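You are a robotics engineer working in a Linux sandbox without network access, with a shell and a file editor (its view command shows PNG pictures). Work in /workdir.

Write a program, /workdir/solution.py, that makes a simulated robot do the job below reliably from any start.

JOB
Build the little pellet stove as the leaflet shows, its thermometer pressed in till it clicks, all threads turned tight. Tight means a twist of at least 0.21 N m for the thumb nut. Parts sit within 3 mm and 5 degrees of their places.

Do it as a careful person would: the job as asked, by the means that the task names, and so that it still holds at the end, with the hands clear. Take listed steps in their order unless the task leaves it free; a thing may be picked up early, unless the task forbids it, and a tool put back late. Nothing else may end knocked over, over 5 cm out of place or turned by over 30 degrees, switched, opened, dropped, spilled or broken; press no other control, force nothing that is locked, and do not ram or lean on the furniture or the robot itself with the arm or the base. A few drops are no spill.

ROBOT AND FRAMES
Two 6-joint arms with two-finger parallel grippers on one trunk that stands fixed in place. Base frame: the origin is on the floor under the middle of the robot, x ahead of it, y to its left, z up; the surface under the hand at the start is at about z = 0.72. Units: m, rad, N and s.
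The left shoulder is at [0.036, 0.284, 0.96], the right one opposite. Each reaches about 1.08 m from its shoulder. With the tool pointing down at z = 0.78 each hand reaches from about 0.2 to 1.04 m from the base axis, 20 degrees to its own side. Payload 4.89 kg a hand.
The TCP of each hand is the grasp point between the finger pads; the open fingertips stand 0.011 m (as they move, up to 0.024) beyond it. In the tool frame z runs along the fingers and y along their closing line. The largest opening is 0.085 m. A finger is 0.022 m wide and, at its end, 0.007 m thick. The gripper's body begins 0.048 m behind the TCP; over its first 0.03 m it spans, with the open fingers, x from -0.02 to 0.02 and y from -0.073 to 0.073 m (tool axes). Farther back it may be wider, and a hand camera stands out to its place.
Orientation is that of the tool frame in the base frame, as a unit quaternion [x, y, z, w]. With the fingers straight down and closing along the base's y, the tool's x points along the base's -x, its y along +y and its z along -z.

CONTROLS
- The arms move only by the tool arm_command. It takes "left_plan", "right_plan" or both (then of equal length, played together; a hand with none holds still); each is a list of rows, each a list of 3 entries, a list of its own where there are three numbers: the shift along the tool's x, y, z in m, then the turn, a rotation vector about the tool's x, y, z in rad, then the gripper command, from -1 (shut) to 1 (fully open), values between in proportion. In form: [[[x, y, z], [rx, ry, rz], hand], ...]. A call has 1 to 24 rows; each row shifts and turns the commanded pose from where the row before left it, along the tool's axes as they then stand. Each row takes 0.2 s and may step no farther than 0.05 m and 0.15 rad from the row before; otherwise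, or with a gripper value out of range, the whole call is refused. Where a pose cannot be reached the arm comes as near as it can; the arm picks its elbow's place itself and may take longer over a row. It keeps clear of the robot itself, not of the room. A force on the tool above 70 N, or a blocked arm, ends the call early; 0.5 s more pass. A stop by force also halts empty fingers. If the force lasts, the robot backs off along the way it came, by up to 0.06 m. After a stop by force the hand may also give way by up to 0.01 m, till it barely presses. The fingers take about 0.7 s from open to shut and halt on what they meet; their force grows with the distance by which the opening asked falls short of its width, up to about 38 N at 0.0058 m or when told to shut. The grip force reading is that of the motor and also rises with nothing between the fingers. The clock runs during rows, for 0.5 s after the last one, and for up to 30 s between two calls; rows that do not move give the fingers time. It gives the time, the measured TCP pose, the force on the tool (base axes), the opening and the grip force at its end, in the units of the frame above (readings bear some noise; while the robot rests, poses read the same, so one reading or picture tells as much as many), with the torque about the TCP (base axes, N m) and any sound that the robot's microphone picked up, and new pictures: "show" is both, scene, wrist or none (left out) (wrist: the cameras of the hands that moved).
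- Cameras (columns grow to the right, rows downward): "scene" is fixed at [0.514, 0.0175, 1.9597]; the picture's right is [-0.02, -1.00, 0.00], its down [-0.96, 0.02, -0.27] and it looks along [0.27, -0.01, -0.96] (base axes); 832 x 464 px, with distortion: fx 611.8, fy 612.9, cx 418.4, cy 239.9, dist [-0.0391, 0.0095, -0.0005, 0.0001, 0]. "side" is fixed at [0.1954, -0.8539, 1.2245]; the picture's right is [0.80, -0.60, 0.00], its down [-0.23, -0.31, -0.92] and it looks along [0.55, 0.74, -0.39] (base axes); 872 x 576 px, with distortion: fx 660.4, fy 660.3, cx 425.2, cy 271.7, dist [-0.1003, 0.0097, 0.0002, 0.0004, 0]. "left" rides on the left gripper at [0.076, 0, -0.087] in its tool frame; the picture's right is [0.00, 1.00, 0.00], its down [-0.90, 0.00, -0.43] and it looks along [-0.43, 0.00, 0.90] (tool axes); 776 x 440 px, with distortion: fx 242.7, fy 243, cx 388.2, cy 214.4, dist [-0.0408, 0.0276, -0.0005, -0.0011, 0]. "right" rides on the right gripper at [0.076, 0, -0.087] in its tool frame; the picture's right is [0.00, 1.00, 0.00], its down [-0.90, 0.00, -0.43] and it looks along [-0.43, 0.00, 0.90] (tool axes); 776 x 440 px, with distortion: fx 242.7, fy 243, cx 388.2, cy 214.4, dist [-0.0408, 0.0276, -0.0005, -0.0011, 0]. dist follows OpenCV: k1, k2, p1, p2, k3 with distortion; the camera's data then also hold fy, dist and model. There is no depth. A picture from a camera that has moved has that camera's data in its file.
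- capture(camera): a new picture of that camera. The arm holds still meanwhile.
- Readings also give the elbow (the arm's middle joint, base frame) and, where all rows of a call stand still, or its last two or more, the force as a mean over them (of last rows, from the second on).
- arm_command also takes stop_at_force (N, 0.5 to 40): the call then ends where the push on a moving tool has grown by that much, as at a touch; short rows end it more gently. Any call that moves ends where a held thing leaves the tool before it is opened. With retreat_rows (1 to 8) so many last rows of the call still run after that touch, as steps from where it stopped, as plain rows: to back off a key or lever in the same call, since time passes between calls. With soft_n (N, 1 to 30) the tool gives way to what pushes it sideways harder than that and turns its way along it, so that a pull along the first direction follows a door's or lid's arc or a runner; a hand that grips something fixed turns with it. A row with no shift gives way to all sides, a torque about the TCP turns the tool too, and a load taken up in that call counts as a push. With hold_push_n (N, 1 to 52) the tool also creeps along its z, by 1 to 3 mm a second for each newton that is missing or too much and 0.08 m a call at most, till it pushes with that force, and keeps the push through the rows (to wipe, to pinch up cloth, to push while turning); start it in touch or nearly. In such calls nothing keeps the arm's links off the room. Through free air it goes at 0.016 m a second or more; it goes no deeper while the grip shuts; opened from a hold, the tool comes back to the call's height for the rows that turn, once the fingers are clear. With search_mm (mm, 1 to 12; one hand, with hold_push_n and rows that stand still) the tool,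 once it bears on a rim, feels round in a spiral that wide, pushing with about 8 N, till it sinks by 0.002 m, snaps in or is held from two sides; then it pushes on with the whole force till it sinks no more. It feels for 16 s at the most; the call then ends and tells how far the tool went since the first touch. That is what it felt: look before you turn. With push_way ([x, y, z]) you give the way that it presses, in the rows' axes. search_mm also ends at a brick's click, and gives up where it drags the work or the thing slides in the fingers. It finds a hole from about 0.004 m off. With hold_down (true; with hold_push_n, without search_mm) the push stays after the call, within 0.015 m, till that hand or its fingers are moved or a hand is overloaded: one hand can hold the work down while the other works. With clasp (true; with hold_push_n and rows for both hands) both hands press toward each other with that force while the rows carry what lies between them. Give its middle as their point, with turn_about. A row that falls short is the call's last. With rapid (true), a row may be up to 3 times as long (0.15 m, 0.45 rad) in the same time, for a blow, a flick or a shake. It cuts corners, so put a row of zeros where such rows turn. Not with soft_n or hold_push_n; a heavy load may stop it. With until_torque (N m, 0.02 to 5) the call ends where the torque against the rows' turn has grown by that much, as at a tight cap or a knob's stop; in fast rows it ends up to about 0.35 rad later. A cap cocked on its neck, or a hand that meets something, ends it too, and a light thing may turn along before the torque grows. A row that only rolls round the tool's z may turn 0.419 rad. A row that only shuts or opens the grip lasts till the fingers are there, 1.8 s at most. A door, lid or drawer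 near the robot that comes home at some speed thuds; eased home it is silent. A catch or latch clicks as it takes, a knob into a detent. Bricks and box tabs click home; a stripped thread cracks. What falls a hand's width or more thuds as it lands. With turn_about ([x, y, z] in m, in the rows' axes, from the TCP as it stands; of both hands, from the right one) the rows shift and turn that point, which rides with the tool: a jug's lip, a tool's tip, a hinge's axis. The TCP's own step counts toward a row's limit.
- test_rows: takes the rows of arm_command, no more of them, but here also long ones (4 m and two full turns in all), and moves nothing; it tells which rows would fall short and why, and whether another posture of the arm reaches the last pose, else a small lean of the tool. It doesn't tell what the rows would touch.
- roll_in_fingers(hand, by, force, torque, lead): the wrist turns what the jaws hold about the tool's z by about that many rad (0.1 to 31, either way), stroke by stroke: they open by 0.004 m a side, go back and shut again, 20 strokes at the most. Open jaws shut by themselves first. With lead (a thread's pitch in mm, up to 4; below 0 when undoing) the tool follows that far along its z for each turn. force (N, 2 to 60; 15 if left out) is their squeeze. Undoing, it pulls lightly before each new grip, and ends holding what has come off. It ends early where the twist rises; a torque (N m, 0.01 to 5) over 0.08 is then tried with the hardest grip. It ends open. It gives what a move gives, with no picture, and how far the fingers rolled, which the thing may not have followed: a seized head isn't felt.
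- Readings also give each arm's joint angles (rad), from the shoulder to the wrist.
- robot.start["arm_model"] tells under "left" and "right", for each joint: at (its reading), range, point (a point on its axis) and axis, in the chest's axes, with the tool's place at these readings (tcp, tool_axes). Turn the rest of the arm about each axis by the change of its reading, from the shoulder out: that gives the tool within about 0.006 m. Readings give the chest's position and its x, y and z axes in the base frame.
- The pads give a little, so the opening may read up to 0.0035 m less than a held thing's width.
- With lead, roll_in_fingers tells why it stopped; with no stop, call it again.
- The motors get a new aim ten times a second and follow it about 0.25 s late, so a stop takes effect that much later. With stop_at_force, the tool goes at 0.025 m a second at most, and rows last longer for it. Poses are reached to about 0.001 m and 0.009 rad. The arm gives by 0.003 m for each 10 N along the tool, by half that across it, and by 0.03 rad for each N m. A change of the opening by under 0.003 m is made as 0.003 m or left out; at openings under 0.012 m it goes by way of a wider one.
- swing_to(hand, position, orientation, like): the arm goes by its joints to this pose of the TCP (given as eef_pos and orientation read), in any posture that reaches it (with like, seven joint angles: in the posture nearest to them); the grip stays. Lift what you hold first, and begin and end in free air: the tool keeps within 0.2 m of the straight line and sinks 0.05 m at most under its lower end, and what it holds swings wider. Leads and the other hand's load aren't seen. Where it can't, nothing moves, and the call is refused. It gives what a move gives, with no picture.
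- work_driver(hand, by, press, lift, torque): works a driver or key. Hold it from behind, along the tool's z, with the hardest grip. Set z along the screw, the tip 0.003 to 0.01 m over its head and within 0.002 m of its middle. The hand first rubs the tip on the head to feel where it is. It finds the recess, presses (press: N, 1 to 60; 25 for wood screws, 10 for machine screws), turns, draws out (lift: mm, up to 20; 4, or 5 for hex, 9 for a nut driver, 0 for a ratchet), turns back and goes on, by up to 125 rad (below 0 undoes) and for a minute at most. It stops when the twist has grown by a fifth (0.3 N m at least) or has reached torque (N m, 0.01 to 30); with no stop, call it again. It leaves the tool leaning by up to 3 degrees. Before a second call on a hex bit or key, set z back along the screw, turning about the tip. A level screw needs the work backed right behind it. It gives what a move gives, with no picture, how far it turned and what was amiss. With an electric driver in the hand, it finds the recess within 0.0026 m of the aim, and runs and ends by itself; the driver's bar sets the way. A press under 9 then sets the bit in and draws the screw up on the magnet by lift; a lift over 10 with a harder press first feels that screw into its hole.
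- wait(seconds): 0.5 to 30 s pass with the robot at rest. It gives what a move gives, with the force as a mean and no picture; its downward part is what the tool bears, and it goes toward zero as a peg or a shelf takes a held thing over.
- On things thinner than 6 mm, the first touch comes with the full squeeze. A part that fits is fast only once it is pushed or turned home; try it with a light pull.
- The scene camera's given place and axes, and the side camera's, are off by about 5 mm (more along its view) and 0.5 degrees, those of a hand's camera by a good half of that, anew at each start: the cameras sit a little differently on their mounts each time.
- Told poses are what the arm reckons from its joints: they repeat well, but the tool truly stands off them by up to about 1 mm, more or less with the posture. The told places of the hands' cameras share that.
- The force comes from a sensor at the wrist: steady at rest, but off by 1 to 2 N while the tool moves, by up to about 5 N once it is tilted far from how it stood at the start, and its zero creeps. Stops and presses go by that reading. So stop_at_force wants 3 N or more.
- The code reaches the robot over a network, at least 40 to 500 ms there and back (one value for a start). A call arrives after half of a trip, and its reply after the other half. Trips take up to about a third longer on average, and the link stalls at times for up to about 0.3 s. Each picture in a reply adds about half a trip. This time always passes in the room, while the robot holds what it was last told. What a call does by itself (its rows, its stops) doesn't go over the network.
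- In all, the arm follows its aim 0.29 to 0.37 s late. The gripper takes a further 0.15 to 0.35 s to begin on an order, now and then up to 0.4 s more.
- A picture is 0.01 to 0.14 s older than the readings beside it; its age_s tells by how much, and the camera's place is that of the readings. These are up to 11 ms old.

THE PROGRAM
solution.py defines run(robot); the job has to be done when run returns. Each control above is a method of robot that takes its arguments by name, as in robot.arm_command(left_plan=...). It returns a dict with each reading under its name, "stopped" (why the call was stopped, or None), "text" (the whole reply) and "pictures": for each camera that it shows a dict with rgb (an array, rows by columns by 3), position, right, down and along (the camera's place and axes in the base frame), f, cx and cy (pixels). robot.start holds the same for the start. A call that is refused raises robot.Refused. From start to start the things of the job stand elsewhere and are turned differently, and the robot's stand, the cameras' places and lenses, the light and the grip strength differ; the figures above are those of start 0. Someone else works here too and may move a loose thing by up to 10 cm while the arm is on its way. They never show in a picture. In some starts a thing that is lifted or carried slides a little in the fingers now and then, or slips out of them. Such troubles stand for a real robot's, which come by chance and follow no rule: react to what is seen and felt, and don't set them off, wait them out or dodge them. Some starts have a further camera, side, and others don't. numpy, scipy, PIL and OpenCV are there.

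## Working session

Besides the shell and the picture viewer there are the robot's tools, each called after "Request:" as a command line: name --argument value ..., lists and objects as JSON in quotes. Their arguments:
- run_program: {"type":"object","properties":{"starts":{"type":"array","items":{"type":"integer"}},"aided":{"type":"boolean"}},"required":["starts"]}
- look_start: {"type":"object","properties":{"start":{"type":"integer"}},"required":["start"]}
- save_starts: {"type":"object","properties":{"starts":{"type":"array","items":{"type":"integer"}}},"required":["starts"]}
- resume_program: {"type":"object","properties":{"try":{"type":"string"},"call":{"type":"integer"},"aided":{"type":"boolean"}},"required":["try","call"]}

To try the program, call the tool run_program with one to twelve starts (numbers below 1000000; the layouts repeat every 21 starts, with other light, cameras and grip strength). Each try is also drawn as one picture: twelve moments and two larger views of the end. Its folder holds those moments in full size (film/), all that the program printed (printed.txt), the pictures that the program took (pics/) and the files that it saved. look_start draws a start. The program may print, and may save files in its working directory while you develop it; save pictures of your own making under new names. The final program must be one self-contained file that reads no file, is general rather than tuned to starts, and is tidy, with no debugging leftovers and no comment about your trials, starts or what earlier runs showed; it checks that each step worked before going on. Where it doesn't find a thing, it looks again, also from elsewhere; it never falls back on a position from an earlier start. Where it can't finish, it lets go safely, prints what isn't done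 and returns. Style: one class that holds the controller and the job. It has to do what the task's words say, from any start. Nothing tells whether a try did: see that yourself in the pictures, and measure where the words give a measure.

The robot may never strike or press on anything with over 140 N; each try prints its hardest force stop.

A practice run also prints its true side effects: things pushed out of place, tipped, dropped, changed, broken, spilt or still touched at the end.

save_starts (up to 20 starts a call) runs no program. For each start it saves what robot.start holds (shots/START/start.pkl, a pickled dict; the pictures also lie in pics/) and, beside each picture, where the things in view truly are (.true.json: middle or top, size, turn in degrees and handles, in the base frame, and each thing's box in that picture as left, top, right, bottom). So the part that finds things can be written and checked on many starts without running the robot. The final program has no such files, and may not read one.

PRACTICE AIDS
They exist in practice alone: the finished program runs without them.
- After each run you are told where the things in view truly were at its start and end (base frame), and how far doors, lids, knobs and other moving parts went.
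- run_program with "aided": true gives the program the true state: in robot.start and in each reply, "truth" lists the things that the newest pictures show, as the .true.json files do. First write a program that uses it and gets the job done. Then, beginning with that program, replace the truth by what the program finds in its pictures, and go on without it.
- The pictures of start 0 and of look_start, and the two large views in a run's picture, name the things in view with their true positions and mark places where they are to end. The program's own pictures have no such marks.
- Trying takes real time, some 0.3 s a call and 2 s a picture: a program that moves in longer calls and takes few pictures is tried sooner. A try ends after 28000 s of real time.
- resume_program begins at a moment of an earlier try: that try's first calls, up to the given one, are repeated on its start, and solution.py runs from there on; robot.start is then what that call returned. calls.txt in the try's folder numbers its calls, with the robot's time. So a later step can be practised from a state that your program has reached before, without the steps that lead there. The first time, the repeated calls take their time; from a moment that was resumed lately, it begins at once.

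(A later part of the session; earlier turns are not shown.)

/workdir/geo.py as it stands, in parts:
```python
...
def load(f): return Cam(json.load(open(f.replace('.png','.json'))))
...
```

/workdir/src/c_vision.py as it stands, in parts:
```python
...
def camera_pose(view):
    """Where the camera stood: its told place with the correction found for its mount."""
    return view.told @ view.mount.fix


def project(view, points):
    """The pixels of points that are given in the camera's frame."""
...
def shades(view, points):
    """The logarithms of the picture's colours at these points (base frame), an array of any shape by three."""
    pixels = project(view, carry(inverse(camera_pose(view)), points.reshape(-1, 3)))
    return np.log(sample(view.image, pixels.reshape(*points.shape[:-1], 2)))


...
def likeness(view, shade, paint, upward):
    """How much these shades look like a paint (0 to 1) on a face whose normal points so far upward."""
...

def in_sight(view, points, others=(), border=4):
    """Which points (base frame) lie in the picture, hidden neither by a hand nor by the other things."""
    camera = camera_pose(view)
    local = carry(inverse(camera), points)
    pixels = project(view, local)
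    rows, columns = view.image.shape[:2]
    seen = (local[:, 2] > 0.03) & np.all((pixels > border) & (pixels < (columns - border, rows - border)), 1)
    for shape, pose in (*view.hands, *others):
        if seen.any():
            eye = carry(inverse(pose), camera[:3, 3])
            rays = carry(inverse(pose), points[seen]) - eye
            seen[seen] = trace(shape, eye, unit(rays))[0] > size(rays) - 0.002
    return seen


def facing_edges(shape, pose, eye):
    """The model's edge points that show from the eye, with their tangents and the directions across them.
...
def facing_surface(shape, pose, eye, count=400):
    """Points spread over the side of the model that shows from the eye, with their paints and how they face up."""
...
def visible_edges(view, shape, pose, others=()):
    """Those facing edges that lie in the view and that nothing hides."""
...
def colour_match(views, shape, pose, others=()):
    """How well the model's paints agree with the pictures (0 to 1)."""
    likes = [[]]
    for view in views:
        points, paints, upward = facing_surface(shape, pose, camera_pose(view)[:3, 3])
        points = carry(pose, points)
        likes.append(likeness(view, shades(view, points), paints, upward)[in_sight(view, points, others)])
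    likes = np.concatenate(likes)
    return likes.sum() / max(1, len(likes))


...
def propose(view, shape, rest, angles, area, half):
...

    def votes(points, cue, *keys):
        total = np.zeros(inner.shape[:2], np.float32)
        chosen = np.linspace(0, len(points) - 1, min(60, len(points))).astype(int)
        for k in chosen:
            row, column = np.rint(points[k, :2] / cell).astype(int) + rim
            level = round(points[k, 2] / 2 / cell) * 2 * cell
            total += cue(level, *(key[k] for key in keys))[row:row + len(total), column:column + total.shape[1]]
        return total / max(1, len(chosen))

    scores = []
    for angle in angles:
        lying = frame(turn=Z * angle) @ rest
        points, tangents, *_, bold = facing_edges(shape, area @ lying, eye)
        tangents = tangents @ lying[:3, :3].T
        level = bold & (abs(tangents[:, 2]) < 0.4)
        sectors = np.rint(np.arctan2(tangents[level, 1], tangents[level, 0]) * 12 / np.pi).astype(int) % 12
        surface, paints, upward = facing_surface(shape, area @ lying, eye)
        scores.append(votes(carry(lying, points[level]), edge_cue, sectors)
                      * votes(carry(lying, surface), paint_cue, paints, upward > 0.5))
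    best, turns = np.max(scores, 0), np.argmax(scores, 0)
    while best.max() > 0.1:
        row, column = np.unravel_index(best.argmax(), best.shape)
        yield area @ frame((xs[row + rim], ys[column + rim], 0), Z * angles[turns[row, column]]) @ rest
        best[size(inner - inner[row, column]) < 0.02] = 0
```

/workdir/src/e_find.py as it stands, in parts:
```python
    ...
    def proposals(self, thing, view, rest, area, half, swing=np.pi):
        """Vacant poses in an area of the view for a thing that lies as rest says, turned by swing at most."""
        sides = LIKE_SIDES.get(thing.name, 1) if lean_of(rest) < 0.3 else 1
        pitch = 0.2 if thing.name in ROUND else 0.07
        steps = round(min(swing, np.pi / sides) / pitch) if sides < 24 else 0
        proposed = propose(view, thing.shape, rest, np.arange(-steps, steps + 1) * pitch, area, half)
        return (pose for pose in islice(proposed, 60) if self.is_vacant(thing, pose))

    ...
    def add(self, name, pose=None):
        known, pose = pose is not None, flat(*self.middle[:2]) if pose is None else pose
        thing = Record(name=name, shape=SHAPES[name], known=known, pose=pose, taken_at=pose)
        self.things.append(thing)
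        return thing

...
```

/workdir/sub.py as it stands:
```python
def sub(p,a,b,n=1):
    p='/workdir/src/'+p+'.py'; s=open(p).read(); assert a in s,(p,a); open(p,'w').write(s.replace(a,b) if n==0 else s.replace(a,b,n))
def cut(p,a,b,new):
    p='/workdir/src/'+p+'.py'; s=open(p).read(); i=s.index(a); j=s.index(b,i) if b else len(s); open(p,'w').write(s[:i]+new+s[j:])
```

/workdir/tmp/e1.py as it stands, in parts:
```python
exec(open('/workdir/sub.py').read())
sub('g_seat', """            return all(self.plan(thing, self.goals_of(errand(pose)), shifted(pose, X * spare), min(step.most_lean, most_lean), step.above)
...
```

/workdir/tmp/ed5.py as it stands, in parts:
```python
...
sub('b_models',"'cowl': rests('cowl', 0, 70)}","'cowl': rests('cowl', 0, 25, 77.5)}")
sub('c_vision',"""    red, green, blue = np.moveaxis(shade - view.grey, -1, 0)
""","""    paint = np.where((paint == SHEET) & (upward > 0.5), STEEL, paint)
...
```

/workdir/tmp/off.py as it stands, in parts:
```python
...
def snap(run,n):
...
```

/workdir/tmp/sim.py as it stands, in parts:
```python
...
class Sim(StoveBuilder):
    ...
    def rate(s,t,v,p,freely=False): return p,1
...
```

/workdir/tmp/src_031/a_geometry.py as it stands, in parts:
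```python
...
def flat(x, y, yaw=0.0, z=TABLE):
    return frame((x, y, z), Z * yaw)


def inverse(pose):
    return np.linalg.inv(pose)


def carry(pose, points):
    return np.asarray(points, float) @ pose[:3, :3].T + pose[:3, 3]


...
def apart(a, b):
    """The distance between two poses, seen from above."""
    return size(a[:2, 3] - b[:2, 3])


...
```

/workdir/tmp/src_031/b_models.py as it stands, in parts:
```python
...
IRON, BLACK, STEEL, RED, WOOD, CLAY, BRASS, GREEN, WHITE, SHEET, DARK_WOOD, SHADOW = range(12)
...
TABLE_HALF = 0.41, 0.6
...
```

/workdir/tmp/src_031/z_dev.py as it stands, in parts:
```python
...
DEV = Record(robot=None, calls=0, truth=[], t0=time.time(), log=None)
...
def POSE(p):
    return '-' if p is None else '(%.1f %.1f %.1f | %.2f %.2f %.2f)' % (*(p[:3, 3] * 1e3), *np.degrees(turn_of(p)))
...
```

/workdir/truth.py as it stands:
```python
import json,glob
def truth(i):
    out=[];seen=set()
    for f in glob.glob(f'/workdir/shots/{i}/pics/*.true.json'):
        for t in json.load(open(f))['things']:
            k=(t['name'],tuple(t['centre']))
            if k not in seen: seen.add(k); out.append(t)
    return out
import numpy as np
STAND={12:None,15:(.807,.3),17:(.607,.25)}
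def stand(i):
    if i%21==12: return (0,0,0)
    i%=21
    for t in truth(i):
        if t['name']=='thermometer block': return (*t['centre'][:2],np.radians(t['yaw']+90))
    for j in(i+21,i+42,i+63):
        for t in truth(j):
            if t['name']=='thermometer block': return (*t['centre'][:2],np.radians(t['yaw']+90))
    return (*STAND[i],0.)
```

```bash
cd /workdir && cat > tmp/ed8.py <<'E'
exec(open('/workdir/sub.py').read())
sub('c_vision','''    def votes(points, cue, *keys):
        total = np.zeros(inner.shape[:2], np.float32)
        chosen = np.linspace(0, len(points) - 1, min(60, len(points))).astype(int)
''','''    def votes(points, weights, cue, *keys):
        total, count = np.zeros(inner.shape[:2], np.float32), min(60, len(points))
        chosen = np.searchsorted(np.cumsum(weights), (np.arange(count) + 0.5) * weights.sum() / max(1, count))
''')
sub('c_vision',"return total / max(1, len(chosen))","return total / max(1, count)")
sub('c_vision',"points, tangents, *_, bold = facing_edges(shape, area @ lying, eye)","points, tangents, *_, weights, bold = facing_edges(shape, area @ lying, eye)")
sub('c_vision','''votes(carry(lying, points[level]), edge_cue, sectors)
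                      * votes(carry(lying, surface), paint_cue, paints, upward > 0.5))''','''votes(carry(lying, points[level]), weights[level], edge_cue, sectors)
                      * votes(carry(lying, surface), telling(paints), paint_cue, paints, upward > 0.5))''')
sub('c_vision','''def in_sight(view''','''def telling(paints):
    """How much the colour of each paint counts: little for bare steel, which looks like the table."""
    return np.where(paints == STEEL, 0.2, 1.0)


def in_sight(view''')
sub('c_vision','''    likes = [[]]
    for view in views:
        points, paints, upward = facing_surface(shape, pose, camera_pose(view)[:3, 3])
        points = carry(pose, points)
        likes.append(likeness(view, shades(view, points), paints, upward)[in_sight(view, points, others)])
    likes = np.concatenate(likes)
    return likes.sum() / max(1, len(likes))
''','''    total = count = 0.0
    for view in views:
        points, paints, upward = facing_surface(shape, pose, camera_pose(view)[:3, 3])
        points = carry(pose, points)
        weights = telling(paints) * in_sight(view, points, others)
        total += weights @ likeness(view, shades(view, points), paints, upward)
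        count += weights.sum()
    return total / max(1.0, count)
''')
E
python3 tmp/ed8.py; (OMP_NUM_THREADS=1 ./py tmp/t38.py 0 > tmp/a0.txt 2>&1 & OMP_NUM_THREADS=1 ./py tmp/t38.py 1 > tmp/a1.txt 2>&1; wait); cat tmp/a0.txt tmp/a1.txt
```

```text
start133  hoo 0.73 ful 0.59 gra 0.65 hop 0.69/0.68 nut 0.68 nut 0.59 sta 0.59 lid 0.27/0.18 the 0.75/0.41 cow 0.77/0.37 chi 0.60/0.37
start137  hoo 0.74 ful 0.61 gra 0.66 hop 0.71/0.33 nut 0.67 nut 0.56 sta 0.63 lid 0.69/0.18 the 0.74/0.51 cow 0.74/0.37 chi 0.66/0.30
start141  hoo 0.76 ful 0.54 gra 0.64 hop 0.56/0.26 nut 0.86 nut 0.60 sta 0.68 lid 0.82/0.26 the 0.76/0.38 cow 0.68/0.31 chi 0.66/0.32
start14   hoo 0.71 ful 0.65 gra 0.68 hop 0.70/0.70 nut 0.86 nut 0.75 sta 0.60 lid 0.79/0.22 the 0.82/0.48 cow 0.49/0.21 chi 0.66/0.44
start18   hoo 0.71 ful 0.51 gra 0.65 hop 0.62/0.61 nut 0.74 nut 0.73 sta 0.73 lid 0.57/0.16 the 0.77/0.37 cow 0.74/0.26 chi 0.55/0.26
start24   hoo 0.63 ful 0.59 gra 0.68 hop 0.67/0.67 nut 0.74 nut 0.71 sta 0.76 lid 0.71/0.19 the 0.86/0.55 cow 0.76/0.37 chi 0.60/0.46
start29   hoo 0.75 ful 0.61 gra 0.61 hop 0.64/0.28 nut 0.70 nut 0.63 sta 0.72 lid 0.76/0.23 the 0.80/0.41 cow 0.76/0.76 chi 0.66/0.36
start47   hoo 0.57 ful 0.56 gra 0.75 hop 0.73/0.72 nut 0.66 nut 0.65 sta 0.68 lid 0.56/0.26 the 0.85/0.39 cow 0.74/0.32 chi 0.81/0.33
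start34   hoo 0.72 ful 0.62 gra 0.68 hop 0.55/0.34 nut 0.70 nut 0.52 sta 0.66 lid 0.72/0.26 the 0.77/0.51 cow 0.76/0.75 chi 0.54/0.45
start45   hoo 0.63 ful 0.56 gra 0.71 hop 0.71/0.29 nut 0.76 nut 0.65 sta 0.63 lid 0.63/0.25 the 0.85/0.42 cow 0.76/0.39 chi 0.58/0.27
start61   hoo 0.71 ful 0.63 gra 0.75 hop 0.75/0.26 nut 0.65 nut 0.55 sta 0.69 lid 0.54/0.19 the 0.80/0.43 cow 0.73/0.34 chi 0.52/0.27
start211  hoo 0.70 ful 0.51 gra 0.60 hop 0.61/0.38 nut 0.69 nut 0.55 sta 0.68 lid 0.68/0.23 the 0.72/0.42 cow 0.57/0.34 chi 0.68/0.31
start213  hoo 0.64 ful 0.49 gra 0.67 hop 0.69/0.69 nut 0.70 nut 0.62 sta 0.73 lid 0.61/0.21 the 0.81/0.33 cow 0.77/0.29 chi 0.47/0.25
start215  hoo 0.57 ful 0.59 gra 0.73 hop 0.73/0.71 nut 0.66 nut 0.64 sta 0.71 lid 0.46/0.24 the 0.84/0.43 cow 0.77/0.34 chi 0.63/0.39
start217  hoo 0.67 ful 0.49 gra 0.64 hop 0.54/0.54 nut 0.59 nut 0.54 sta 0.57 lid 0.72/0.26 the 0.79/0.52 cow 0.67/0.22 chi 0.67/0.48
start219  hoo 0.74 ful 0.65 gra 0.71 hop 0.71/0.34 nut 0.80 nut 0.62 sta 0.67 lid 0.50/0.14 the 0.78/0.47 cow 0.74/0.51 chi 0.50/0.48
start229  hoo 0.75 ful 0.62 gra 0.64 hop 0.61/0.22 nut 0.82 nut 0.76 sta 0.73 lid 0.81/0.15 the 0.87/0.47 cow 0.74/0.33 chi 0.66/0.43
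start134  hoo 0.67 ful 0.65 gra 0.68 hop 0.69/0.25 nut 0.71 nut 0.66 sta 0.73 lid 0.79/0.21 the 0.86/0.48 cow 0.70/0.33 chi 0.78/0.44
start139  hoo 0.78 ful 0.58 gra 0.73 hop 0.63/0.26 nut 0.75 nut 0.65 sta 0.75 lid 0.80/0.17 the 0.82/0.43 cow 0.65/0.62 chi 0.69/0.47
start145  hoo 0.72 ful 0.51 gra 0.69 hop 0.62/0.38 nut 0.65 nut 0.56 sta 0.66 lid 0.58/0.20 the 0.75/0.46 cow 0.71/0.32 chi 0.61/0.38
start16   hoo 0.69 ful 0.64 gra 0.76 hop 0.58/0.58 nut 0.85 nut 0.68 sta 0.70 lid 0.68/0.16 the 0.84/0.48 cow 0.59/0.59 chi 0.56/0.38
start20   hoo 0.69 ful 0.59 gra 0.75 hop 0.80/0.79 nut 0.59 nut 0.58 sta 0.67 lid 0.20!!/0.20 the 0.77/0.37 cow 0.73/0.35 chi 0.66/0.50
start26   hoo 0.61 ful 0.59 gra 0.70 hop 0.65/0.60 nut 0.66 nut 0.65 sta 0.67 lid 0.71/0.22 the 0.84/0.37 cow 0.75/0.35 chi 0.69/0.36
start40   hoo 0.75 ful 0.65 gra 0.76 hop 0.75/0.75 nut 0.63 nut 0.62 sta 0.63 lid 0.64/0.20 the 0.81/0.40 cow 0.74/0.35 chi 0.67/0.36
start22   hoo 0.80 ful 0.66 gra 0.71 hop 0.62/0.61 nut 0.85 nut 0.70 sta 0.64 lid 0.73/0.33 the 0.81/0.41 cow 0.69/0.32 chi 0.62/0.25
start35   hoo 0.69 ful 0.59 gra 0.61 hop 0.64/0.62 nut 0.74 nut 0.63 sta 0.65 lid 0.79/0.27 the 0.80/0.40 cow 0.31!!/0.30 chi 0.64/0.26
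start50   hoo 0.70 ful 0.62 gra 0.60 hop 0.59/0.20 nut 0.68 nut 0.68 sta 0.68 lid 0.80/0.21 the 0.81/0.47 cow 0.58/0.58 chi 0.66/0.39
start210  hoo 0.66 ful 0.63 gra 0.65 hop 0.73/0.72 nut 0.74 nut 0.66 sta 0.70 lid 0.59/0.25 the 0.72/0.44 cow 0.79/0.40 chi 0.67/0.47
start212  hoo 0.67 ful 0.58 gra 0.68 hop 0.68/0.28 nut 0.77 nut 0.64 sta 0.71 lid 0.78/0.21 the 0.79/0.42 cow 0.60/0.48 chi 0.69/0.36
start214  hoo 0.71 ful 0.69 gra 0.68 hop 0.65/0.65 nut 0.64 nut 0.56 sta 0.65 lid 0.79/0.19 the 0.84/0.40 cow 0.77/0.54 chi 0.68/0.34
start216  hoo 0.65 ful 0.56 gra 0.72 hop 0.69/0.68 nut 0.65 nut 0.64 sta 0.66 lid 0.27!!/0.15 the 0.82/0.38 cow 0.72/0.31 chi 0.55/0.49
start218  hoo 0.68 ful 0.62 gra 0.66 hop 0.60/0.24 nut 0.69 nut 0.67 sta 0.63 lid 0.79/0.25 the 0.80/0.45 cow 0.63/0.43 chi 0.53/0.44
start225  hoo 0.66 ful 0.54 gra 0.66 hop 0.70/0.32 nut 0.75 nut 0.64 sta 0.74 lid 0.54/0.20 the 0.70/0.38 cow 0.68/0.26 chi 0.67/0.41
```

```bash
cd /workdir && cat > tmp/t39.py <<'E'
exec(open('/workdir/tmp/off.py').read())
ims=[]
for s,name,tn in ((133,'lid','hopper lid'),(20,'lid','hopper lid'),(216,'lid','hopper lid'),(35,'cowl','rain cowl')):
    run=[r for r in sorted(glob.glob(f'/workdir/runs/0[23]*_start{s}')) if glob.glob(r+'/snaps/000*.pkl')][0]
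    for f in sorted(glob.glob(run+'/snaps/000*.pkl'))[::-1]:
        d=pickle.load(open(f,'rb'))
        if d['camera']=='scene' and d['table'] is not None and len(d['things'])==1 and d['truth']: break
    b,v=snap(run.split('/')[-1],int(f[-8:-4]))
    t=[t for t in DEV.truth if t['name']==tn][0]; true=flat(*t['centre'][:2]); th=b.add(name)
    p,sc=b.rate(th,[v],true)
    print(s,'true',POSE(p),round(sc,2),'col',round(colour_match([v],th.shape,p),2),'part',visible_edges(v,th.shape,p).part,[round(apart(q,true),3) for q in islice(b.proposals(th,v,np.eye(4),b.table,TABLE_HALF),8)])
    u=project(v,carry(inverse(camera_pose(v)),[t['centre']]))[0].astype(int)
    im=np.pad(v.image-12,((40,40),(40,40),(0,0)))[u[1]:u[1]+80,u[0]:u[0]+80,::-1].clip(0,255).astype('u1')
    ims.append(cv2.resize(im,None,fx=4,fy=4,interpolation=cv2.INTER_CUBIC))
cv2.imwrite('/workdir/tmp/c.png',np.hstack(ims))
E
./py tmp/t39.py
```

```text
133 true (592.7 207.8 720.0 | 0.00 0.00 0.00) 0.28 col 0.55 part 1.0 [np.float64(0.003), np.float64(0.089), np.float64(0.159), np.float64(0.122), np.float64(0.733), np.float64(0.761), np.float64(0.238), np.float64(0.36)]
20 true (786.7 378.5 720.0 | 0.00 0.00 0.00) 0.18 col 0.5 part 1.0 [np.float64(0.002), np.float64(0.315), np.float64(0.099), np.float64(0.709), np.float64(0.674), np.float64(0.2), np.float64(0.67), np.float64(0.069)]
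216 true (698.7 275.8 720.0 | 0.00 0.00 0.00) 0.13 col 0.48 part 1.0 [np.float64(0.005), np.float64(0.701), np.float64(0.167), np.float64(0.074), np.float64(0.738), np.float64(0.2), np.float64(0.753), np.float64(0.626)]
35 true (758.3 400.1 720.0 | 0.00 0.00 0.00) 0.32 col 0.91 part 1.0 [np.float64(0.813), np.float64(0.812), np.float64(0.014), np.float64(0.828), np.float64(0.727), np.float64(0.829), np.float64(0.806), np.float64(0.832)]
```

View /workdir/tmp/c.png

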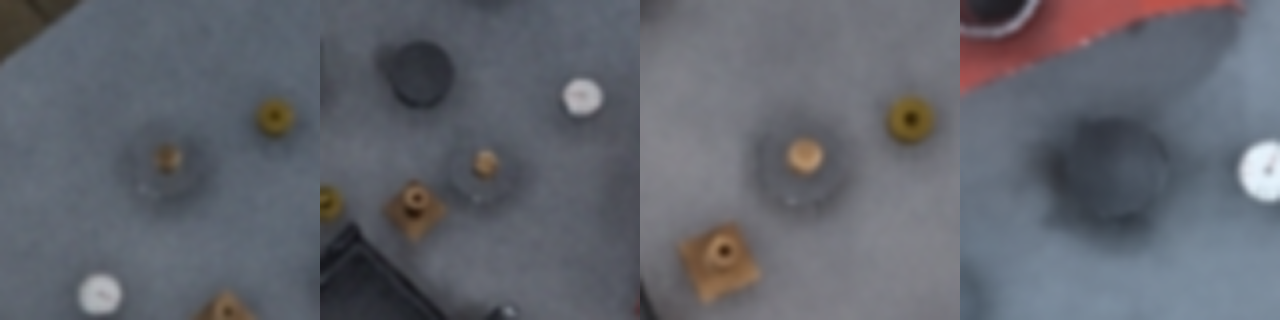

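```bash
cd /workdir && ls runs | tail -3; head -70 runs/034*/log.txt | cut -c1-120; for r in 210 211 213 215 216 217 218 219 229 212 214; do echo "== $r"; awk '/checkpoint step 12/{f=1} /checkpoint step 13/{f=0} f' runs/033_start$r/log.txt | grep -E "lowered|searched|before release|seat chim|SETBACK" | head -8 | cut -c1-150; done
```

```text
033_start225
033_start229
034_start210
[574] take chimney left lean 0 skew 0 width 0.046 open 0.076
[576]   find chimney 0.76 of [0.76] (775.3 280.9 720.0 | 0.00 0.00 0.09) err [ 1.3 -0.1  0. ] tilt 0 yaw -75.0
[579]   last look 0.77 (0.5 0.3 -0.1 | 0.00 0.00 0.00)
[580]   width 0.0455 (-0.3 0.2 -0.8 | -0.23 -0.11 -0.25)
[583]   hold 0.81 (-0.1 0.2 -0.0 | 0.01 0.03 0.00) 0.79 (-0.0 0.2 -0.0 | 0.01 0.43 0.00) F [ 0.8  0.5 -0.8]
[583]   parent hood 0.58 (-0.3 -0.6 0.0 | 0.00 0.00 0.07)
[585]   hold 0.84 (0.2 0.2 0.4 | 0.01 0.03 0.00) 0.85 (0.2 0.2 0.5 | 0.01 0.41 -0.00) F [0.5 0.4 0.6]
[585]   parent hood 0.62 (-0.4 0.0 0.0 | 0.00 0.00 0.03)
[588]     miss (-0.1 0.4 -0.0 | 0.32 0.10 0.25)
[589] OFFSET (0, 0)
[590]     [-0.006  0.284 17.392] [ 0.4  0.  -0.2] [ 0.016  0.    -0.   ]
[591]     [ 0.094  0.284 15.992] [-0.4 -0.4 -0.2] [ 0.004  0.004 -0.   ]
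[592]     [ 0.094  0.284 15.692] [-0.7 -0.4 -0.2] [ 0.002  0.004 -0.   ]
[593]     [-0.006  0.184 14.492] [-0.5  0.2 -0.2] [ 0.02   0.008 -0.   ]
[594]     [-0.006  0.184 13.292] [0.6 0.  1.3] [ 0.054 -0.001  0.   ]
[595]     [-0.006  0.184 13.292] [0.4 0.1 3.7] [ 0.027 -0.01   0.   ]
[596]     [-0.106  0.184 13.192] [0.1 0.2 5.1] [-0.025  0.013  0.   ]
[597]     [-0.006  0.084 13.192] [0.  0.  7.2] [-0.058  0.032  0.   ]
[598]    up [ 0.9 -0.2 -0.1]
[599]   hold 0.76 (-0.2 0.1 -0.1 | 0.00 -0.01 0.00) 0.82 (0.5 0.2 -0.6 | 0.00 0.63 0.00) F [ 0.5  0.  -0.2]
[600]     miss (-0.2 -0.6 0.1 | -0.04 -0.01 -0.22)
[601] OFFSET (1, 0)
[602]     [ 0.533 -0.474 17.402] [0.1 0.2 0. ] [-0.006 -0.012  0.   ]
[603]     [ 0.533 -0.174 15.902] [-0.1 -0.7  0.4] [ 0.006  0.002 -0.   ]
[604]     [ 0.533 -0.074 15.602] [-0.2 -0.8  0.1] [ 0.002 -0.002  0.   ]
[605]     [ 0.833 -0.474 14.502] [-0.1 -0.4 -0.3] [ 0.016 -0.006  0.   ]
[606]     [ 0.833 -0.474 14.502] [-0.2 -0.2  3.2] [ 0.004 -0.     0.   ]
[607]     [ 0.833 -0.474 14.502] [-0.2 -0.3  3.3] [ 0.014 -0.004  0.   ]
[608]     [ 0.722 -0.399 13.701] [-0.4 -0.5  5.6] [-0.033  0.066  0.   ]
[609]     [ 0.722 -0.399 13.601] [-0.7 -0.4  7.5] [-0.114  0.049  0.   ]
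[610]    up [ 1.5 -0.7 -4.2]
[611]   hold 0.73 (-0.0 0.1 0.1 | -0.00 -0.05 0.00) 0.88 (-0.4 -0.0 0.5 | 0.01 -0.40 -0.00) F [ 0.3  0.1 -0.8]
[614]     miss (-0.4 0.7 0.2 | 0.13 -0.04 0.25)
[615] OFFSET (2, 0)
[616]     [ 1.766  0.593 17.386] [-0.5  0.3  0. ] [-0.     0.022  0.   ]
[617]     [ 1.866  0.792 16.186] [0.  0.6 0.1] [-0.01   0.004  0.   ]
[618]     [ 1.966  0.792 15.686] [0.1 0.4 0. ] [-0.006  0.006  0.   ]
[619]     [ 2.066  0.692 14.386] [-0.4  0.2  0.5] [ 0.004 -0.002  0.   ]
[620]     [ 1.966  0.692 13.486] [-0.3  0.1  1.3] [ 0.058  0.023 -0.   ]
[621]     [ 2.131  0.478 13.384] [-0.4  0.3  3.4] [-0.016  0.009  0.   ]
[622]     [ 2.031  0.478 13.284] [-0.8  0.2  5. ] [-0.042  0.034  0.   ]
[623]     [ 1.956  0.668 13.285] [-1.   0.2  7.2] [-0.09   0.022  0.   ]
[624]    up [1.5 0.2 0.2]
[625]   hold 0.75 (-0.2 -0.0 -0.0 | -0.00 -0.06 0.00) 0.76 (0.8 -0.0 -0.8 | 0.00 0.79 -0.00) F [1.6 0.2 0.3]
[626]     miss (-0.2 0.3 -0.4 | 0.14 -0.21 -0.22)
[627] OFFSET (-1, 0)
[628]     [-1.418  0.382 16.825] [0.2 0.4 0.3] [-0.002 -0.004  0.   ]
[629]     [-1.418  0.482 16.425] [ 0.1  0.5 -0.1] [-0.006  0.     0.   ]
[630]     [-1.318  0.481 15.125] [0.3 0.  0.1] [-0.018 -0.     0.   ]
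[631]     [-1.318  0.481 14.825] [ 0.6 -0.2  0.4] [ 0.024  0.002 -0.   ]
[632]     [-0.608  0.306 13.924] [ 1.6 -0.5  3.4] [ 0.303 -0.133  0.   ]
[633]     [-0.474  0.521 13.526] [1.  0.1 4.9] [ 0.158 -0.08   0.   ]
[634]     [-0.669  0.661 13.629] [3.3 0.7 5.5] [ 0.56  -0.006  0.   ]
[635]     [-0.674  0.421 13.526] [1.8 0.7 6.9] [ 0.13  -0.017  0.   ]
[636]    up [ 1.9  1.2 -4.2]
[637]   hold 0.86 (-0.1 0.0 -0.1 | -0.00 0.02 0.00) 0.81 (0.2 0.2 -0.7 | -0.00 0.03 0.00) F [ 1.1 -0.1 -0.5]
[639]     miss (-0.2 -0.2 -0.2 | 0.16 -0.31 -0.11)
[640] OFFSET (1, 1)
[641]     [ 0.642  0.877 16.774] [ 0.4 -0.2 -0.1] [-0.004  0.002  0.   ]
[642]     [ 0.742  0.877 16.374] [ 0.4 -0.2  0.1] [-0.024  0.002  0.   ]
[643]     [ 0.742  0.977 14.974] [ 0.6 -0.1  0. ] [-0.016  0.016  0.   ]
[644]     [ 0.842  0.977 13.774] [ 0.9 -0.3  0.3] [-0.014  0.018  0.   ]
[645]     [ 0.842  0.977 13.774] [ 0.8 -0.1  1.3] [-0.029  0.005  0.   ]
[646]     [ 0.842  0.877 13.774] [ 1.2 -0.4  3.8] [-0.004 -0.009  0.   ]
[647]     [ 0.842  0.877 13.674] [ 0.9 -0.3  5.2] [-0.037  0.004  0.   ]
[648]     [ 0.842  0.877 13.174] [ 0.8 -0.3  5.9] [-0.062  0.003  0.   ]
[649]     [ 0.942  0.877 12.374] [ 0.4 -0.5  7.2] [-0.128  0.025  0.   ]
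[650]    up [ 2.1  0.8 -4.5]
[651]   hold 0.76 (0.3 0.1 0.1 | -0.00 0.02 -0.00) 0.79 (0.9 0.1 -0.4 | 0.00 0.06 -0.00) F [ 1.7  0.3 -0.4]
[652]     miss (0.2 -0.4 -0.1 | -0.21 -0.11 0.14)
== 210
[588]   lowered F [ 0.5 -0.6  0.9] M [0.06 0.1  0.01] [ 0.668 -0.283 13.473]
[589]   searched F [2.1 0.4 2.1] [  0.101  -0.295 -25.622]
[590]   before release [  0.19   -0.317 -25.624] 0.6
[595]   seat chimney 0.74 0.82 [0.564 1.064 0.172] 1.2 err [0.7 0.7 0.2] tilt 0 yaw -92.0
== 211
[729]   lowered F [ 1.  -1.  -1.4] M [-0.06 -0.18 -0.01] [ 1.206  0.11  13.147]
[730]   searched F [-0.5 -0.2  0.3] [ 0.555  0.447 -0.748]
[731]   before release [ 4.786  0.449 -1.138] 0.9
[738]   lowered F [ 0.2 -0.7 -1.2] M [ 0.05 -0.18  0.03] [ 0.981  0.201 13.03 ]
[739]   searched F [-4.1 -1.  -0.4] [ 0.124  0.534 -1.061]
[740]   before release [ 3.155  0.386 -0.909] 0.6
[745]   seat chimney 0.98 0.98 [ 0.797  0.013 -0.209] 0.3 err [-0.8 -0.8 -0.2] tilt 0 yaw 173.0
== 213
[614]   lowered F [0.9 0.6 1.4] M [-0.07 -0.06 -0.01] [ 1.532 -0.12  13.284]
[615]   searched F [0.9 0.  1.5] [-0.845  0.672 -0.62 ]
[616]   before release [ 3.62  -0.286 -1.083] 0.8
[621]   seat chimney 0.95 0.92 [0.576 1.218 0.233] 0.6 err [-0.4  1.3  0.2] tilt 0 yaw 126.0
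== 215
[571]   lowered F [ 1.   0.3 -0.1] M [-0.07  0.02  0.01] [ 1.166 -0.236 13.839]
[572]   searched F [-0.1 -0.1 -0.5] [ 1.183  0.302 -1.155]
[573]   before release [ 4.801  0.467 -0.977] 0.9
[578]   lowered F [ 0.1  0.  -0.8] M [-0.01 -0.01 -0.02] [-0.119  0.4   14.372]
[579]   searched F [ 2.   0.5 -0.1] [-0.63   0.074 -0.703]
[580]   before release [5.104 0.214 0.698] 5.2
[585]   lowered F [0.  0.2 0. ] M [ 0.01 -0.04  0.  ] [ 0.831  0.218 14.284]
[586]   searched F [-0.1  0.2  0.3] [ 1.691  0.354 -1.999]
== 216
[907]   lowered F [ 1.7  0.3 -1.9] M [-0.07  0.18 -0.02] [ 0.272  0.347 13.681]
[908]   searched F [ 1.3  1.  -0.3] [  0.174  -0.031 -25.415]
[909]   before release [  0.174  -0.031 -25.415] 0.3
[914]   seat chimney 0.84 0.89 [ 1.325  2.016 -0.289] 1.1 err [-0.4  1.7 -0.3] tilt 0 yaw -43.0
== 217
[585]   lowered F [ 1.   1.8 -2. ] M [-0.25 -0.19  0.02] [ 1.333 -0.436 12.684]
[586]   searched F [ 1.1 -2.2  7.7] [-0.257 -0.452  6.583]
[587]   lowered F [ 2.8 -0.3 21. ] M [-0.32 -0.05  0.05] [ 1.948 -1.05  -2.109]
[588]   before release [ 2.047 -1.151 -2.309] 1.2
[593]   seat chimney 0.83 0.92 [0.561 0.422 0.263] 0.3 err [-0.7  1.   0.3] tilt 0 yaw 37.0
== 218
[931]   lowered F [ 0.9  0.9 -0.4] M [-0.15  0.13  0.04] [ 0.054  0.459 13.703]
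[932]   searched F [-0.2  1.5  0.3] [ -0.262  -0.825 -24.887]
[933]   before release [ -0.164  -0.805 -24.887] 0.7
[938]   seat chimney 0.75 0.83 [ 2.101 -1.629 -0.296] 0.5 err [ 1.5  0.3 -0.3] tilt 0 yaw -25.0
== 219
[865] SETBACK the chimney slipped out of the fingers
[889]   lowered F [-0.1 -2.4  2.1] M [ 0.31 -0.01  0.15] [ 0.951 -0.473 13.927]
[890]   searched F [-0.7 -1.2  3.8] [ 2.176  0.255 -0.873]
[891]   before release [ 1.425  0.288 -0.61 ] 0.9
[896]   seat chimney 0.81 0.79 [ 0.946 -0.149  0.726] 0.3 err [ 0.2 -0.5  0.7] tilt 0 yaw 54.0
== 229
[606]   lowered F [-0.1 -0.1  1.2] M [-0.02 -0.04 -0.03] [ 0.623  0.499 13.786]
[607]   searched F [-0.1 -0.2  1.8] [ -0.897   0.542 -25.98 ]
[608]   before release [ -0.884   0.442 -25.98 ] 1.5
[613]   seat chimney 0.9 0.95 [ 1.358  0.875 -0.278] 0.5 err [ 0.9  1.1 -0.3] tilt 0 yaw -26.0
== 212
[604]   lowered F [ 1.9  0.4 -0.2] M [-0.05  0.14  0.  ] [ 1.009 -0.244 13.156]
[605]   searched F [ 0.7 -0.9  0.6] [ 1.93   0.792 -3.044]
[606]   before release [ 4.999  0.245 -1.852] 1.3
[613]   lowered F [0.4 0.2 0. ] M [-0.04  0.09  0.  ] [-0.601  0.304 14.03 ]
[614]   searched F [ 0.4 -1.9  8. ] [ 3.845  2.253 12.437]
[615]   lowered F [ 4.2 -7.  22.2] M [-0.22  0.03 -0.03] [ 6.698 -0.203 -0.436]
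[616]   before release [ 6.674 -0.289 -0.734] 1.0
[622]   lowered F [1.3 0.6 0. ] M [-0.1   0.14  0.02] [-0.678  0.11   0.333]
== 214
[781]   lowered F [ 2.6  1.  -0.5] M [-0.07 -0.31  0.02] [ 0.985  0.074 12.976]
[782]   searched F [ 1.1  0.9 14.5] [ -5.648   1.04  -51.549]
[783]   before release [ -5.648   1.04  -51.649] 3.5
[791]   lowered F [-0.4  0.4 -1.7] M [-0.02 -0.12  0.  ] [-0.776 -0.489 -3.558]
[792]   before release [-0.776 -0.489 -3.458] 0.2
[797]   seat chimney 0.37 0.81 [ 1.272  0.151 12.085] 4.6 err [-2.4  0.9 -1.1] tilt 6 yaw 131.0
[797] SETBACK the chimney does not sit right
[936] SETBACK the chimney is out of reach
```

```bash
cd /workdir && grep -h "seat nut" runs/033_*/log.txt | cut -c1-110; grep -h "seat thermo" runs/033_*/log.txt | cut -c1-110; for r in 210 211 213 215 216 217 218 219 229 212 214; do echo "== $r"; awk '/checkpoint step 8/{f=1} /checkpoint step 9/{f=0} f' runs/033_start$r/log.txt | grep -E "lowered|searched|before release|pressed|SETBACK" | head -9 | cut -c1-130; done
```

```text
[366]   seat nut 0.73 0.73 [ 0.739 -1.229  0.005] 1.1 err [0.2 0.4 0.5] tilt 0 yaw 97.0
[409]   seat nut 0.75 0.75 [-0.055 -0.051  0.017] 1.5 err [1.4 1.1 0.5] tilt 0 yaw 159.0
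[459]   seat nut 0.95 0.94 [-0.58  -0.673 -1.522] 0.6 err [ 0.5 -0.1 -1. ] tilt 0 yaw 176.0
[523]   seat nut 0.89 0.88 [ 0.143  0.174 -0.206] 0.9 err [ 0.1 -0.6  0.3] tilt 0 yaw 105.0
[457]   seat nut 0.86 0.87 [-1.358 -1.494  0.454] 1.4 err [-1.  -0.6  1. ] tilt 0 yaw 50.0
[483]   seat nut 0.85 0.84 [-1.18  -0.11   0.205] 1.6 err [-0.3 -0.2  0.7] tilt 0 yaw 147.0
[393]   seat nut 0.87 0.87 [-0.185 -1.383 -0.028] 0.7 err [0.1 0.7 0.5] tilt 0 yaw -125.0
[434]   seat nut 0.86 0.86 [ 0.498 -0.11  -0.044] 0.3 err [-0.5  0.4  0.5] tilt 0 yaw 46.0
[543]   seat nut 0.9 0.9 [-0.495 -1.283  0.213] 0.9 err [-0.8  0.3  0.7] tilt 0 yaw -101.0
[587]   seat nut 0.73 0.71 [-0.481  0.078 -0.117] 0.5 err [-1.6 -0.   0.4] tilt 0 yaw 55.0
[361]   seat nut 0.8 0.82 [ 0.228  0.005 -0.156] 0.7 err [ 0.6 -0.5  0.3] tilt 0 yaw 112.0
[405]   seat nut 0.81 0.81 [-0.774  1.463  0.054] 1.5 err [ 0.8 -0.1 -0.4] tilt 0 yaw 117.0
[654]   seat nut 0.84 0.83 [-0.969 -0.736 -0.297] 1.2 err [-0.6  0.8  0.2] tilt 0 yaw -162.0
[700]   seat nut 0.76 0.74 [-0.642  0.356 -0.599] 1.5 err [-1.6  0.2 -0.1] tilt 0 yaw 1.0
[334]   seat nut 0.87 0.89 [ 0.34  -1.248  0.059] 0.8 err [-0.3  1.6  0.6] tilt 0 yaw -19.0
[359]   seat nut 0.9 0.91 [-0.673 -0.2    0.571] 1.0 err [-0.5  1.4  1.1] tilt 0 yaw -170.0
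[736]   seat nut 0.77 0.75 [ 0.448 -1.572  0.1  ] 1.1 err [0.1 0.7 0.6] tilt 0 yaw 28.0
[778]   seat nut 0.86 0.9 [ 0.082  0.299 -1.012] 0.7 err [ 0.3  2.4 -0.5] tilt 0 yaw 109.0
[620]   seat nut 0.83 0.83 [-0.759 -0.169  0.092] 0.1 err [ 0.5 -0.6  0.6] tilt 0 yaw -167.0
[662]   seat nut 0.72 0.7 [-1.56   0.947 -0.323] 1.6 err [1.  0.3 0.2] tilt 0 yaw 80.0
[435]   seat nut 0.92 0.94 [-0.841 -1.057 -0.149] 0.2 err [0.6 0.9 0.4] tilt 0 yaw 107.0
[476]   seat nut 0.87 0.87 [-0.834  0.085 -0.083] 1.7 err [0.5 1.3 0.4] tilt 0 yaw -83.0
[440]   seat thermometer 0.64 0.74 [2.365 0.668 1.441] 2.0 err [2.  1.2 1.5] tilt 1 yaw -87.0
[553]   seat thermometer 0.85 0.84 [1.108 0.195 1.949] 0.7 err [-0.4 -0.1  3. ] tilt 0 yaw -107.0
[514]   seat thermometer 0.85 0.85 [1.231 0.2   0.393] 0.1 err [-0.4 -1.1  1.5] tilt 0 yaw -90.0
[463]   seat thermometer 0.6 0.76 [ 0.778 -0.195  3.966] 1.6 err [-0.6  0.2  5.1] tilt 0 yaw -83.0
[495]   seat thermometer 0.66 0.76 [2.131 0.256 1.495] 1.8 err [-1.3  0.2  1.6] tilt 0 yaw -86.0
[617]   seat thermometer 0.83 0.88 [0.603 0.36  2.374] 0.4 err [-1.7  0.3  2.5] tilt 1 yaw -92.0
[436]   seat thermometer 0.74 0.79 [ 1.745 -0.508  1.955] 1.8 err [ 0.3 -0.5  2. ] tilt 1 yaw -92.0
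[732]   seat thermometer 0.69 0.75 [2.143 0.247 1.336] 2.6 err [-1.1  0.3  1.4] tilt 1 yaw -91.0
[392]   seat thermometer 0.75 0.77 [2.314 0.611 0.471] 1.8 err [-1.   1.1  1.6] tilt 0 yaw -90.0
[808]   seat thermometer 0.77 0.8 [ 1.188 -0.19   0.798] 0.8 err [0.3 1.1 1.9] tilt 0 yaw -98.0
[694]   seat thermometer 0.74 0.79 [ 1.65  -0.371  1.549] 1.6 err [ 1.  -0.7  1.6] tilt 1 yaw -96.0
[506]   seat thermometer 0.81 0.83 [2.22  0.69  0.946] 1.4 err [1.5 1.2 2. ] tilt 0 yaw -97.0
== 210
[424]   lowered F [1.8 0.2 0.6] M [-0.08  0.12  0.01] [ 0.698 -0.135 15.754]
[425]   lowered F [-0.1  1.1 13.8] M [-0.05  0.21  0.01] [0.868 0.172 8.461]
[426]   before release [0.834 0.117 8.437] 0.3
[433]   pressed 15 6.9 [ 0.  -1.8 14.1] []
[434]   pressed 25 -0.5 [-2.6 -2.7 23.6] ['heard: snap']
== 211
[541]   lowered F [0.9 0.2 0. ] M [-0.05  0.01  0.01] [ 0.564  0.335 23.502]
[542]   searched F [0.6 0.1 0.7] [1.99  0.173 1.001]
[543]   before release [ 1.914 -0.019  1.005] 0.5
[549]   pressed 15 -0.9 [-2.6  1.3 13.8] []
== 213
[450]   lowered F [0.6 0.9 0.1] M [-0.15  0.02 -0.01] [ 0.514 -0.261 14.597]
[451]   lowered F [ 1.5  1.8 10. ] M [-0.1   0.07  0.  ] [ 1.093 -0.056  7.897]
[452]   before release [ 1.152 -0.01   7.977] 0.2
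[458]   pressed 15 5.3 [-1.6  0.1 15.8] []
[459]   pressed 25 -1.1 [-2.7  0.3 24.4] ['heard: snap']
[463] SETBACK the thermometer does not sit right
[480]   lowered F [-0.5  0.2 -0.2] M [-0.11 -0.16  0.02] [-0.603 -0.638 19.533]
[481]   searched F [-0.6 -0.5  1.1] [-0.353 -0.758 10.733]
[482]   before release [-0.214 -0.768 10.755] 0.6
== 215
[421]   lowered F [ 1.2 -0.1 -1.1] M [-0.04  0.02 -0.01] [ 0.706 -0.119 18.807]
[422]   lowered F [ 0.1  0.4 15.7] M [0.04 0.   0.  ] [ 1.288 -0.127 10.239]
[423]   before release [ 1.336 -0.045 10.359] 0.4
[429]   pressed 15 6.5 [-0.3  0.4 15.5] []
[430]   pressed 25 -0.2 [-0.3  0.5 15.2] ['heard: snap']
== 216
[716]   lowered F [ 1.8  0.5 -0.6] M [0.03 0.16 0.  ] [ 0.273  0.201 15.597]
[717]   lowered F [0.6 3.7 9.2] M [0.1  0.16 0.01] [0.726 0.272 7.794]
[718]   before release [0.571 0.355 7.939] 0.1
[725]   pressed 15 3.8 [ 0.7 -1.9 14. ] []
[726]   pressed 25 -1.2 [-1.5 -2.8 25.1] ['heard: snap']
== 217
[376]   lowered F [1.1 0.5 0.1] M [-0.13  0.1   0.  ] [ 0.605 -0.173 16.499]
[377]   lowered F [ 0.1 -0.4 12. ] M [-0.19  0.11 -0.02] [ 0.806 -0.581  8.996]
[378]   before release [ 0.855 -0.528  8.931] 0.1
[385]   pressed 15 6.6 [-2.7 -0.8 14.9] []
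[386]   pressed 25 -1.0 [-2.  -0.4 20.3] ['heard: snap']
== 218
[792]   lowered F [ 1.2 -0.4  0.2] M [0.04 0.17 0.02] [ 0.584 -0.045 17.597]
[793]   lowered F [-0.3  0.9 15.3] M [-0.06  0.29  0.04] [ 1.062  0.068 10.288]
[794]   before release [ 1.009 -0.052 10.237] 0.2
[800]   pressed 15 6.7 [-1.2  0.9 15.4] []
[801]   pressed 25 5.5 [-2.4  1.2 24.8] []
[802]   pressed 35 -1.3 [-5.8  1.4 35.6] ['heard: snap']
== 219
[679]   lowered F [-0.7 -2.   1.2] M [ 0.16 -0.1   0.  ] [ 0.001 -0.11  16.409]
[680]   lowered F [-3.  -0.6 14.2] M [0.31 0.02 0.02] [-0.149 -0.104  8.516]
[681]   before release [ 0.047 -0.263  8.605] 0.4
[687]   pressed 15 6.6 [-1.5  0.7 15.3] []
[688]   pressed 25 -0.8 [-2.5  1.5 22.8] ['heard: snap']
== 229
[490]   lowered F [-0.3  0.1  0.2] M [-0.12  0.03 -0.03] [ 0.006  0.096 20.706]
[491]   searched F [-0.9  0.2  2.3] [ 0.524 -0.444  5.941]
[492]   before release [ 0.769 -0.566  5.921] 1.2
[498]   pressed 15 5.9 [-2.7  1.  14.6] []
[499]   pressed 25 4.7 [-4.3  1.9 23.9] []
[500]   pressed 35 -1.5 [-6.9  5.4 36.3] ['heard: snap']
== 212
[499]   lowered F [ 0.7 -0.2  1.2] M [-0.01  0.07 -0.01] [ 0.382 -0.594 14.152]
[500]   lowered F [-0.8  0.9 10.3] M [-0.06  0.25 -0.04] [ 1.017 -0.323  7.072]
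[501]   before release [ 0.978 -0.45   7.282] 0.5
[507]   pressed 15 6.2 [-0.8 -1.  15.1] []
[508]   pressed 25 -0.8 [-2.4 -0.6 25.4] ['heard: snap']
== 214
[604]   lowered F [-0.6 -0.7  0.5] M [ 0.07 -0.14  0.05] [ 0.65   0.296 25.32 ]
[605]   searched F [ 0.1 -0.4  1.4] [ 1.694 -0.394  9.117]
[606]   before release [1.107 0.454 7.186] 1.5
[612]   pressed 15 5.3 [ 0.6 -1.2 15.6] []
[613]   pressed 25 -1.5 [-1.1  0.1 24.6] ['heard: snap']
```

```bash
cd /workdir && cat tmp/t34.py | head -60; grep -h -E "seat (hopper|lid|cowl|front|hood|brick|guard|grate)" runs/033_*/log.txt | awk '{print $3}' | sort | uniq -c; grep -h -E "seat (hopper|lid|cowl)" runs/033_*/log.txt | cut -c1-110
```

```text
import pickle,numpy as np
A,B=(pickle.load(open(f'/workdir/tmp/t33_{k}.pkl','rb')) for k in (0,1))
for key in sorted(A):
    r=np.array(A[key]+B.get(key,[]))
    print('%-12s %-5s %2d'%(*key,len(r)),' | '.join('%.1f/%.1f z%.1f/%.1f'%(np.sqrt((r[:,k,0]**2).mean()),r[:,k,0].max(),np.sqrt((r[:,k,1]**2).mean()),r[:,k,1].max()) for k in range(r.shape[1])))
     48 brick
      9 cowl
     11 front
     12 grate
     15 guard
     11 hood
     11 hopper
     11 lid
[555]   seat hopper 0.81 0.8 [ 0.429  0.507 -0.4  ] 0.1 err [0.5 0.6 0.3] tilt 0 yaw -21.0
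[574]   seat lid 0.88 0.87 [ 0.262 -0.123 -0.548] 0.8 err [ 0.  -0.2 -2.2] tilt 0 yaw -39.0
[615]   seat cowl 0.9 0.85 [-0.114 -0.013  0.088] 0.9 err [ 0.3  0.8 -1.9] tilt 0 yaw -84.0
[693]   seat hopper 0.83 0.82 [ 0.1   -0.427 -0.604] 0.0 err [-0.1 -0.4  0. ] tilt 0 yaw -180.0
[715]   seat lid 0.93 0.92 [-0.216 -0.121  0.395] 0.2 err [-0.7 -0.5 -1.3] tilt 0 yaw 116.0
[764]   seat cowl 0.86 0.83 [ 0.701 -0.408  0.688] 1.3 err [-0.6 -0.1 -0.3] tilt 0 yaw 118.0
[569]   seat hopper 0.81 0.82 [-0.119 -0.078  0.21 ] 0.3 err [-0.4 -1.   0.9] tilt 0 yaw 112.0
[590]   seat lid 0.94 0.94 [-0.276 -0.455 -0.163] 0.3 err [ 0.1 -1.1 -1.9] tilt 0 yaw 139.0
[581]   seat hopper 0.84 0.85 [ 0.158 -0.207 -0.213] 0.3 err [-0.5  1.5  0.4] tilt 0 yaw 114.0
[601]   seat lid 0.93 0.93 [-0.489 -0.328  0.45 ] 0.8 err [-0.3  0.7 -1.3] tilt 0 yaw 118.0
[640]   seat cowl 0.83 0.85 [-0.247 -0.188  0.951] 1.0 err [-0.1  1.  -0.1] tilt 0 yaw 154.0
[745]   seat hopper 0.85 0.87 [ 1.072 -0.284  0.072] 0.2 err [-1.5  0.9  0.7] tilt 0 yaw 128.0
[764]   seat lid 0.96 0.96 [0.259 0.374 0.027] 0.1 err [-1.1  0.9 -1.7] tilt 0 yaw 49.0
[536]   seat hopper 0.77 0.77 [ 0.398 -0.716 -0.379] 0.5 err [ 1.  -0.9  0.3] tilt 0 yaw 51.0
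[556]   seat lid 0.91 0.9 [-0.142 -0.158  0.386] 0.7 err [ 0.7 -0.3 -1.3] tilt 0 yaw 24.0
[611]   seat cowl 0.8 0.84 [-0.309 -0.305  0.679] 0.6 err [ 0.5 -0.4 -0.3] tilt 0 yaw -63.0
[875]   seat hopper 0.84 0.86 [ 0.419 -0.502  0.778] 0.3 err [-0.8  0.9  1.4] tilt 0 yaw 105.0
[894]   seat lid 0.92 0.91 [-1.132  0.122 -0.194] 0.6 err [-0.6  1.  -1.9] tilt 0 yaw 45.0
[935]   seat cowl 0.77 0.86 [-0.22   0.19   1.099] 0.8 err [-0.4  0.2  0.1] tilt 0 yaw 14.0
[547]   seat hopper 0.76 0.82 [1.339 0.477 0.09 ] 0.3 err [-0.9  1.5  0.7] tilt 0 yaw -4.0
[570]   seat lid 0.93 0.94 [-0.375 -0.221  0.063] 0.2 err [-0.4  1.2 -1.6] tilt 0 yaw -31.0
[612]   seat cowl 0.92 0.88 [0.756 0.619 0.475] 2.0 err [ 0.2  1.4 -1.5] tilt 0 yaw 150.0
[896]   seat hopper 0.78 0.79 [ 0.376 -0.076 -0.425] 0.3 err [0.6 0.6 0.2] tilt 0 yaw -123.0
[916]   seat lid 0.9 0.88 [-0.465 -0.133  0.685] 0.2 err [-0.2  0.9 -1. ] tilt 0 yaw 97.0
[958]   seat cowl 0.74 0.75 [0.173 0.052 0.781] 0.5 err [ 1.1  0.7 -1.2] tilt 0 yaw 172.0
[831]   seat hopper 0.82 0.83 [ 0.114  0.392 -0.194] 0.2 err [ 0.7 -0.5  0.5] tilt 0 yaw -146.0
[851]   seat lid 0.93 0.93 [-0.565 -0.041  0.311] 0.7 err [ 0.5 -0.4 -1.4] tilt 0 yaw -111.0
[935]   seat cowl 0.84 0.85 [-0.103  0.212  0.32 ] 0.5 err [ 0.7 -0.2 -0.7] tilt 0 yaw -167.0
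[574]   seat hopper 0.86 0.86 [ 0.132  0.224 -0.018] 0.4 err [0.4 1.1 0.6] tilt 0 yaw 38.0
[593]   seat lid 0.91 0.91 [ 0.327 -0.454 -0.364] 0.2 err [ 0.8  0.7 -2.1] tilt 0 yaw -10.0
[636]   seat cowl 0.85 0.87 [1.76  0.918 0.959] 1.4 err [ 0.6  0.6 -1. ] tilt 1 yaw -70.0
```

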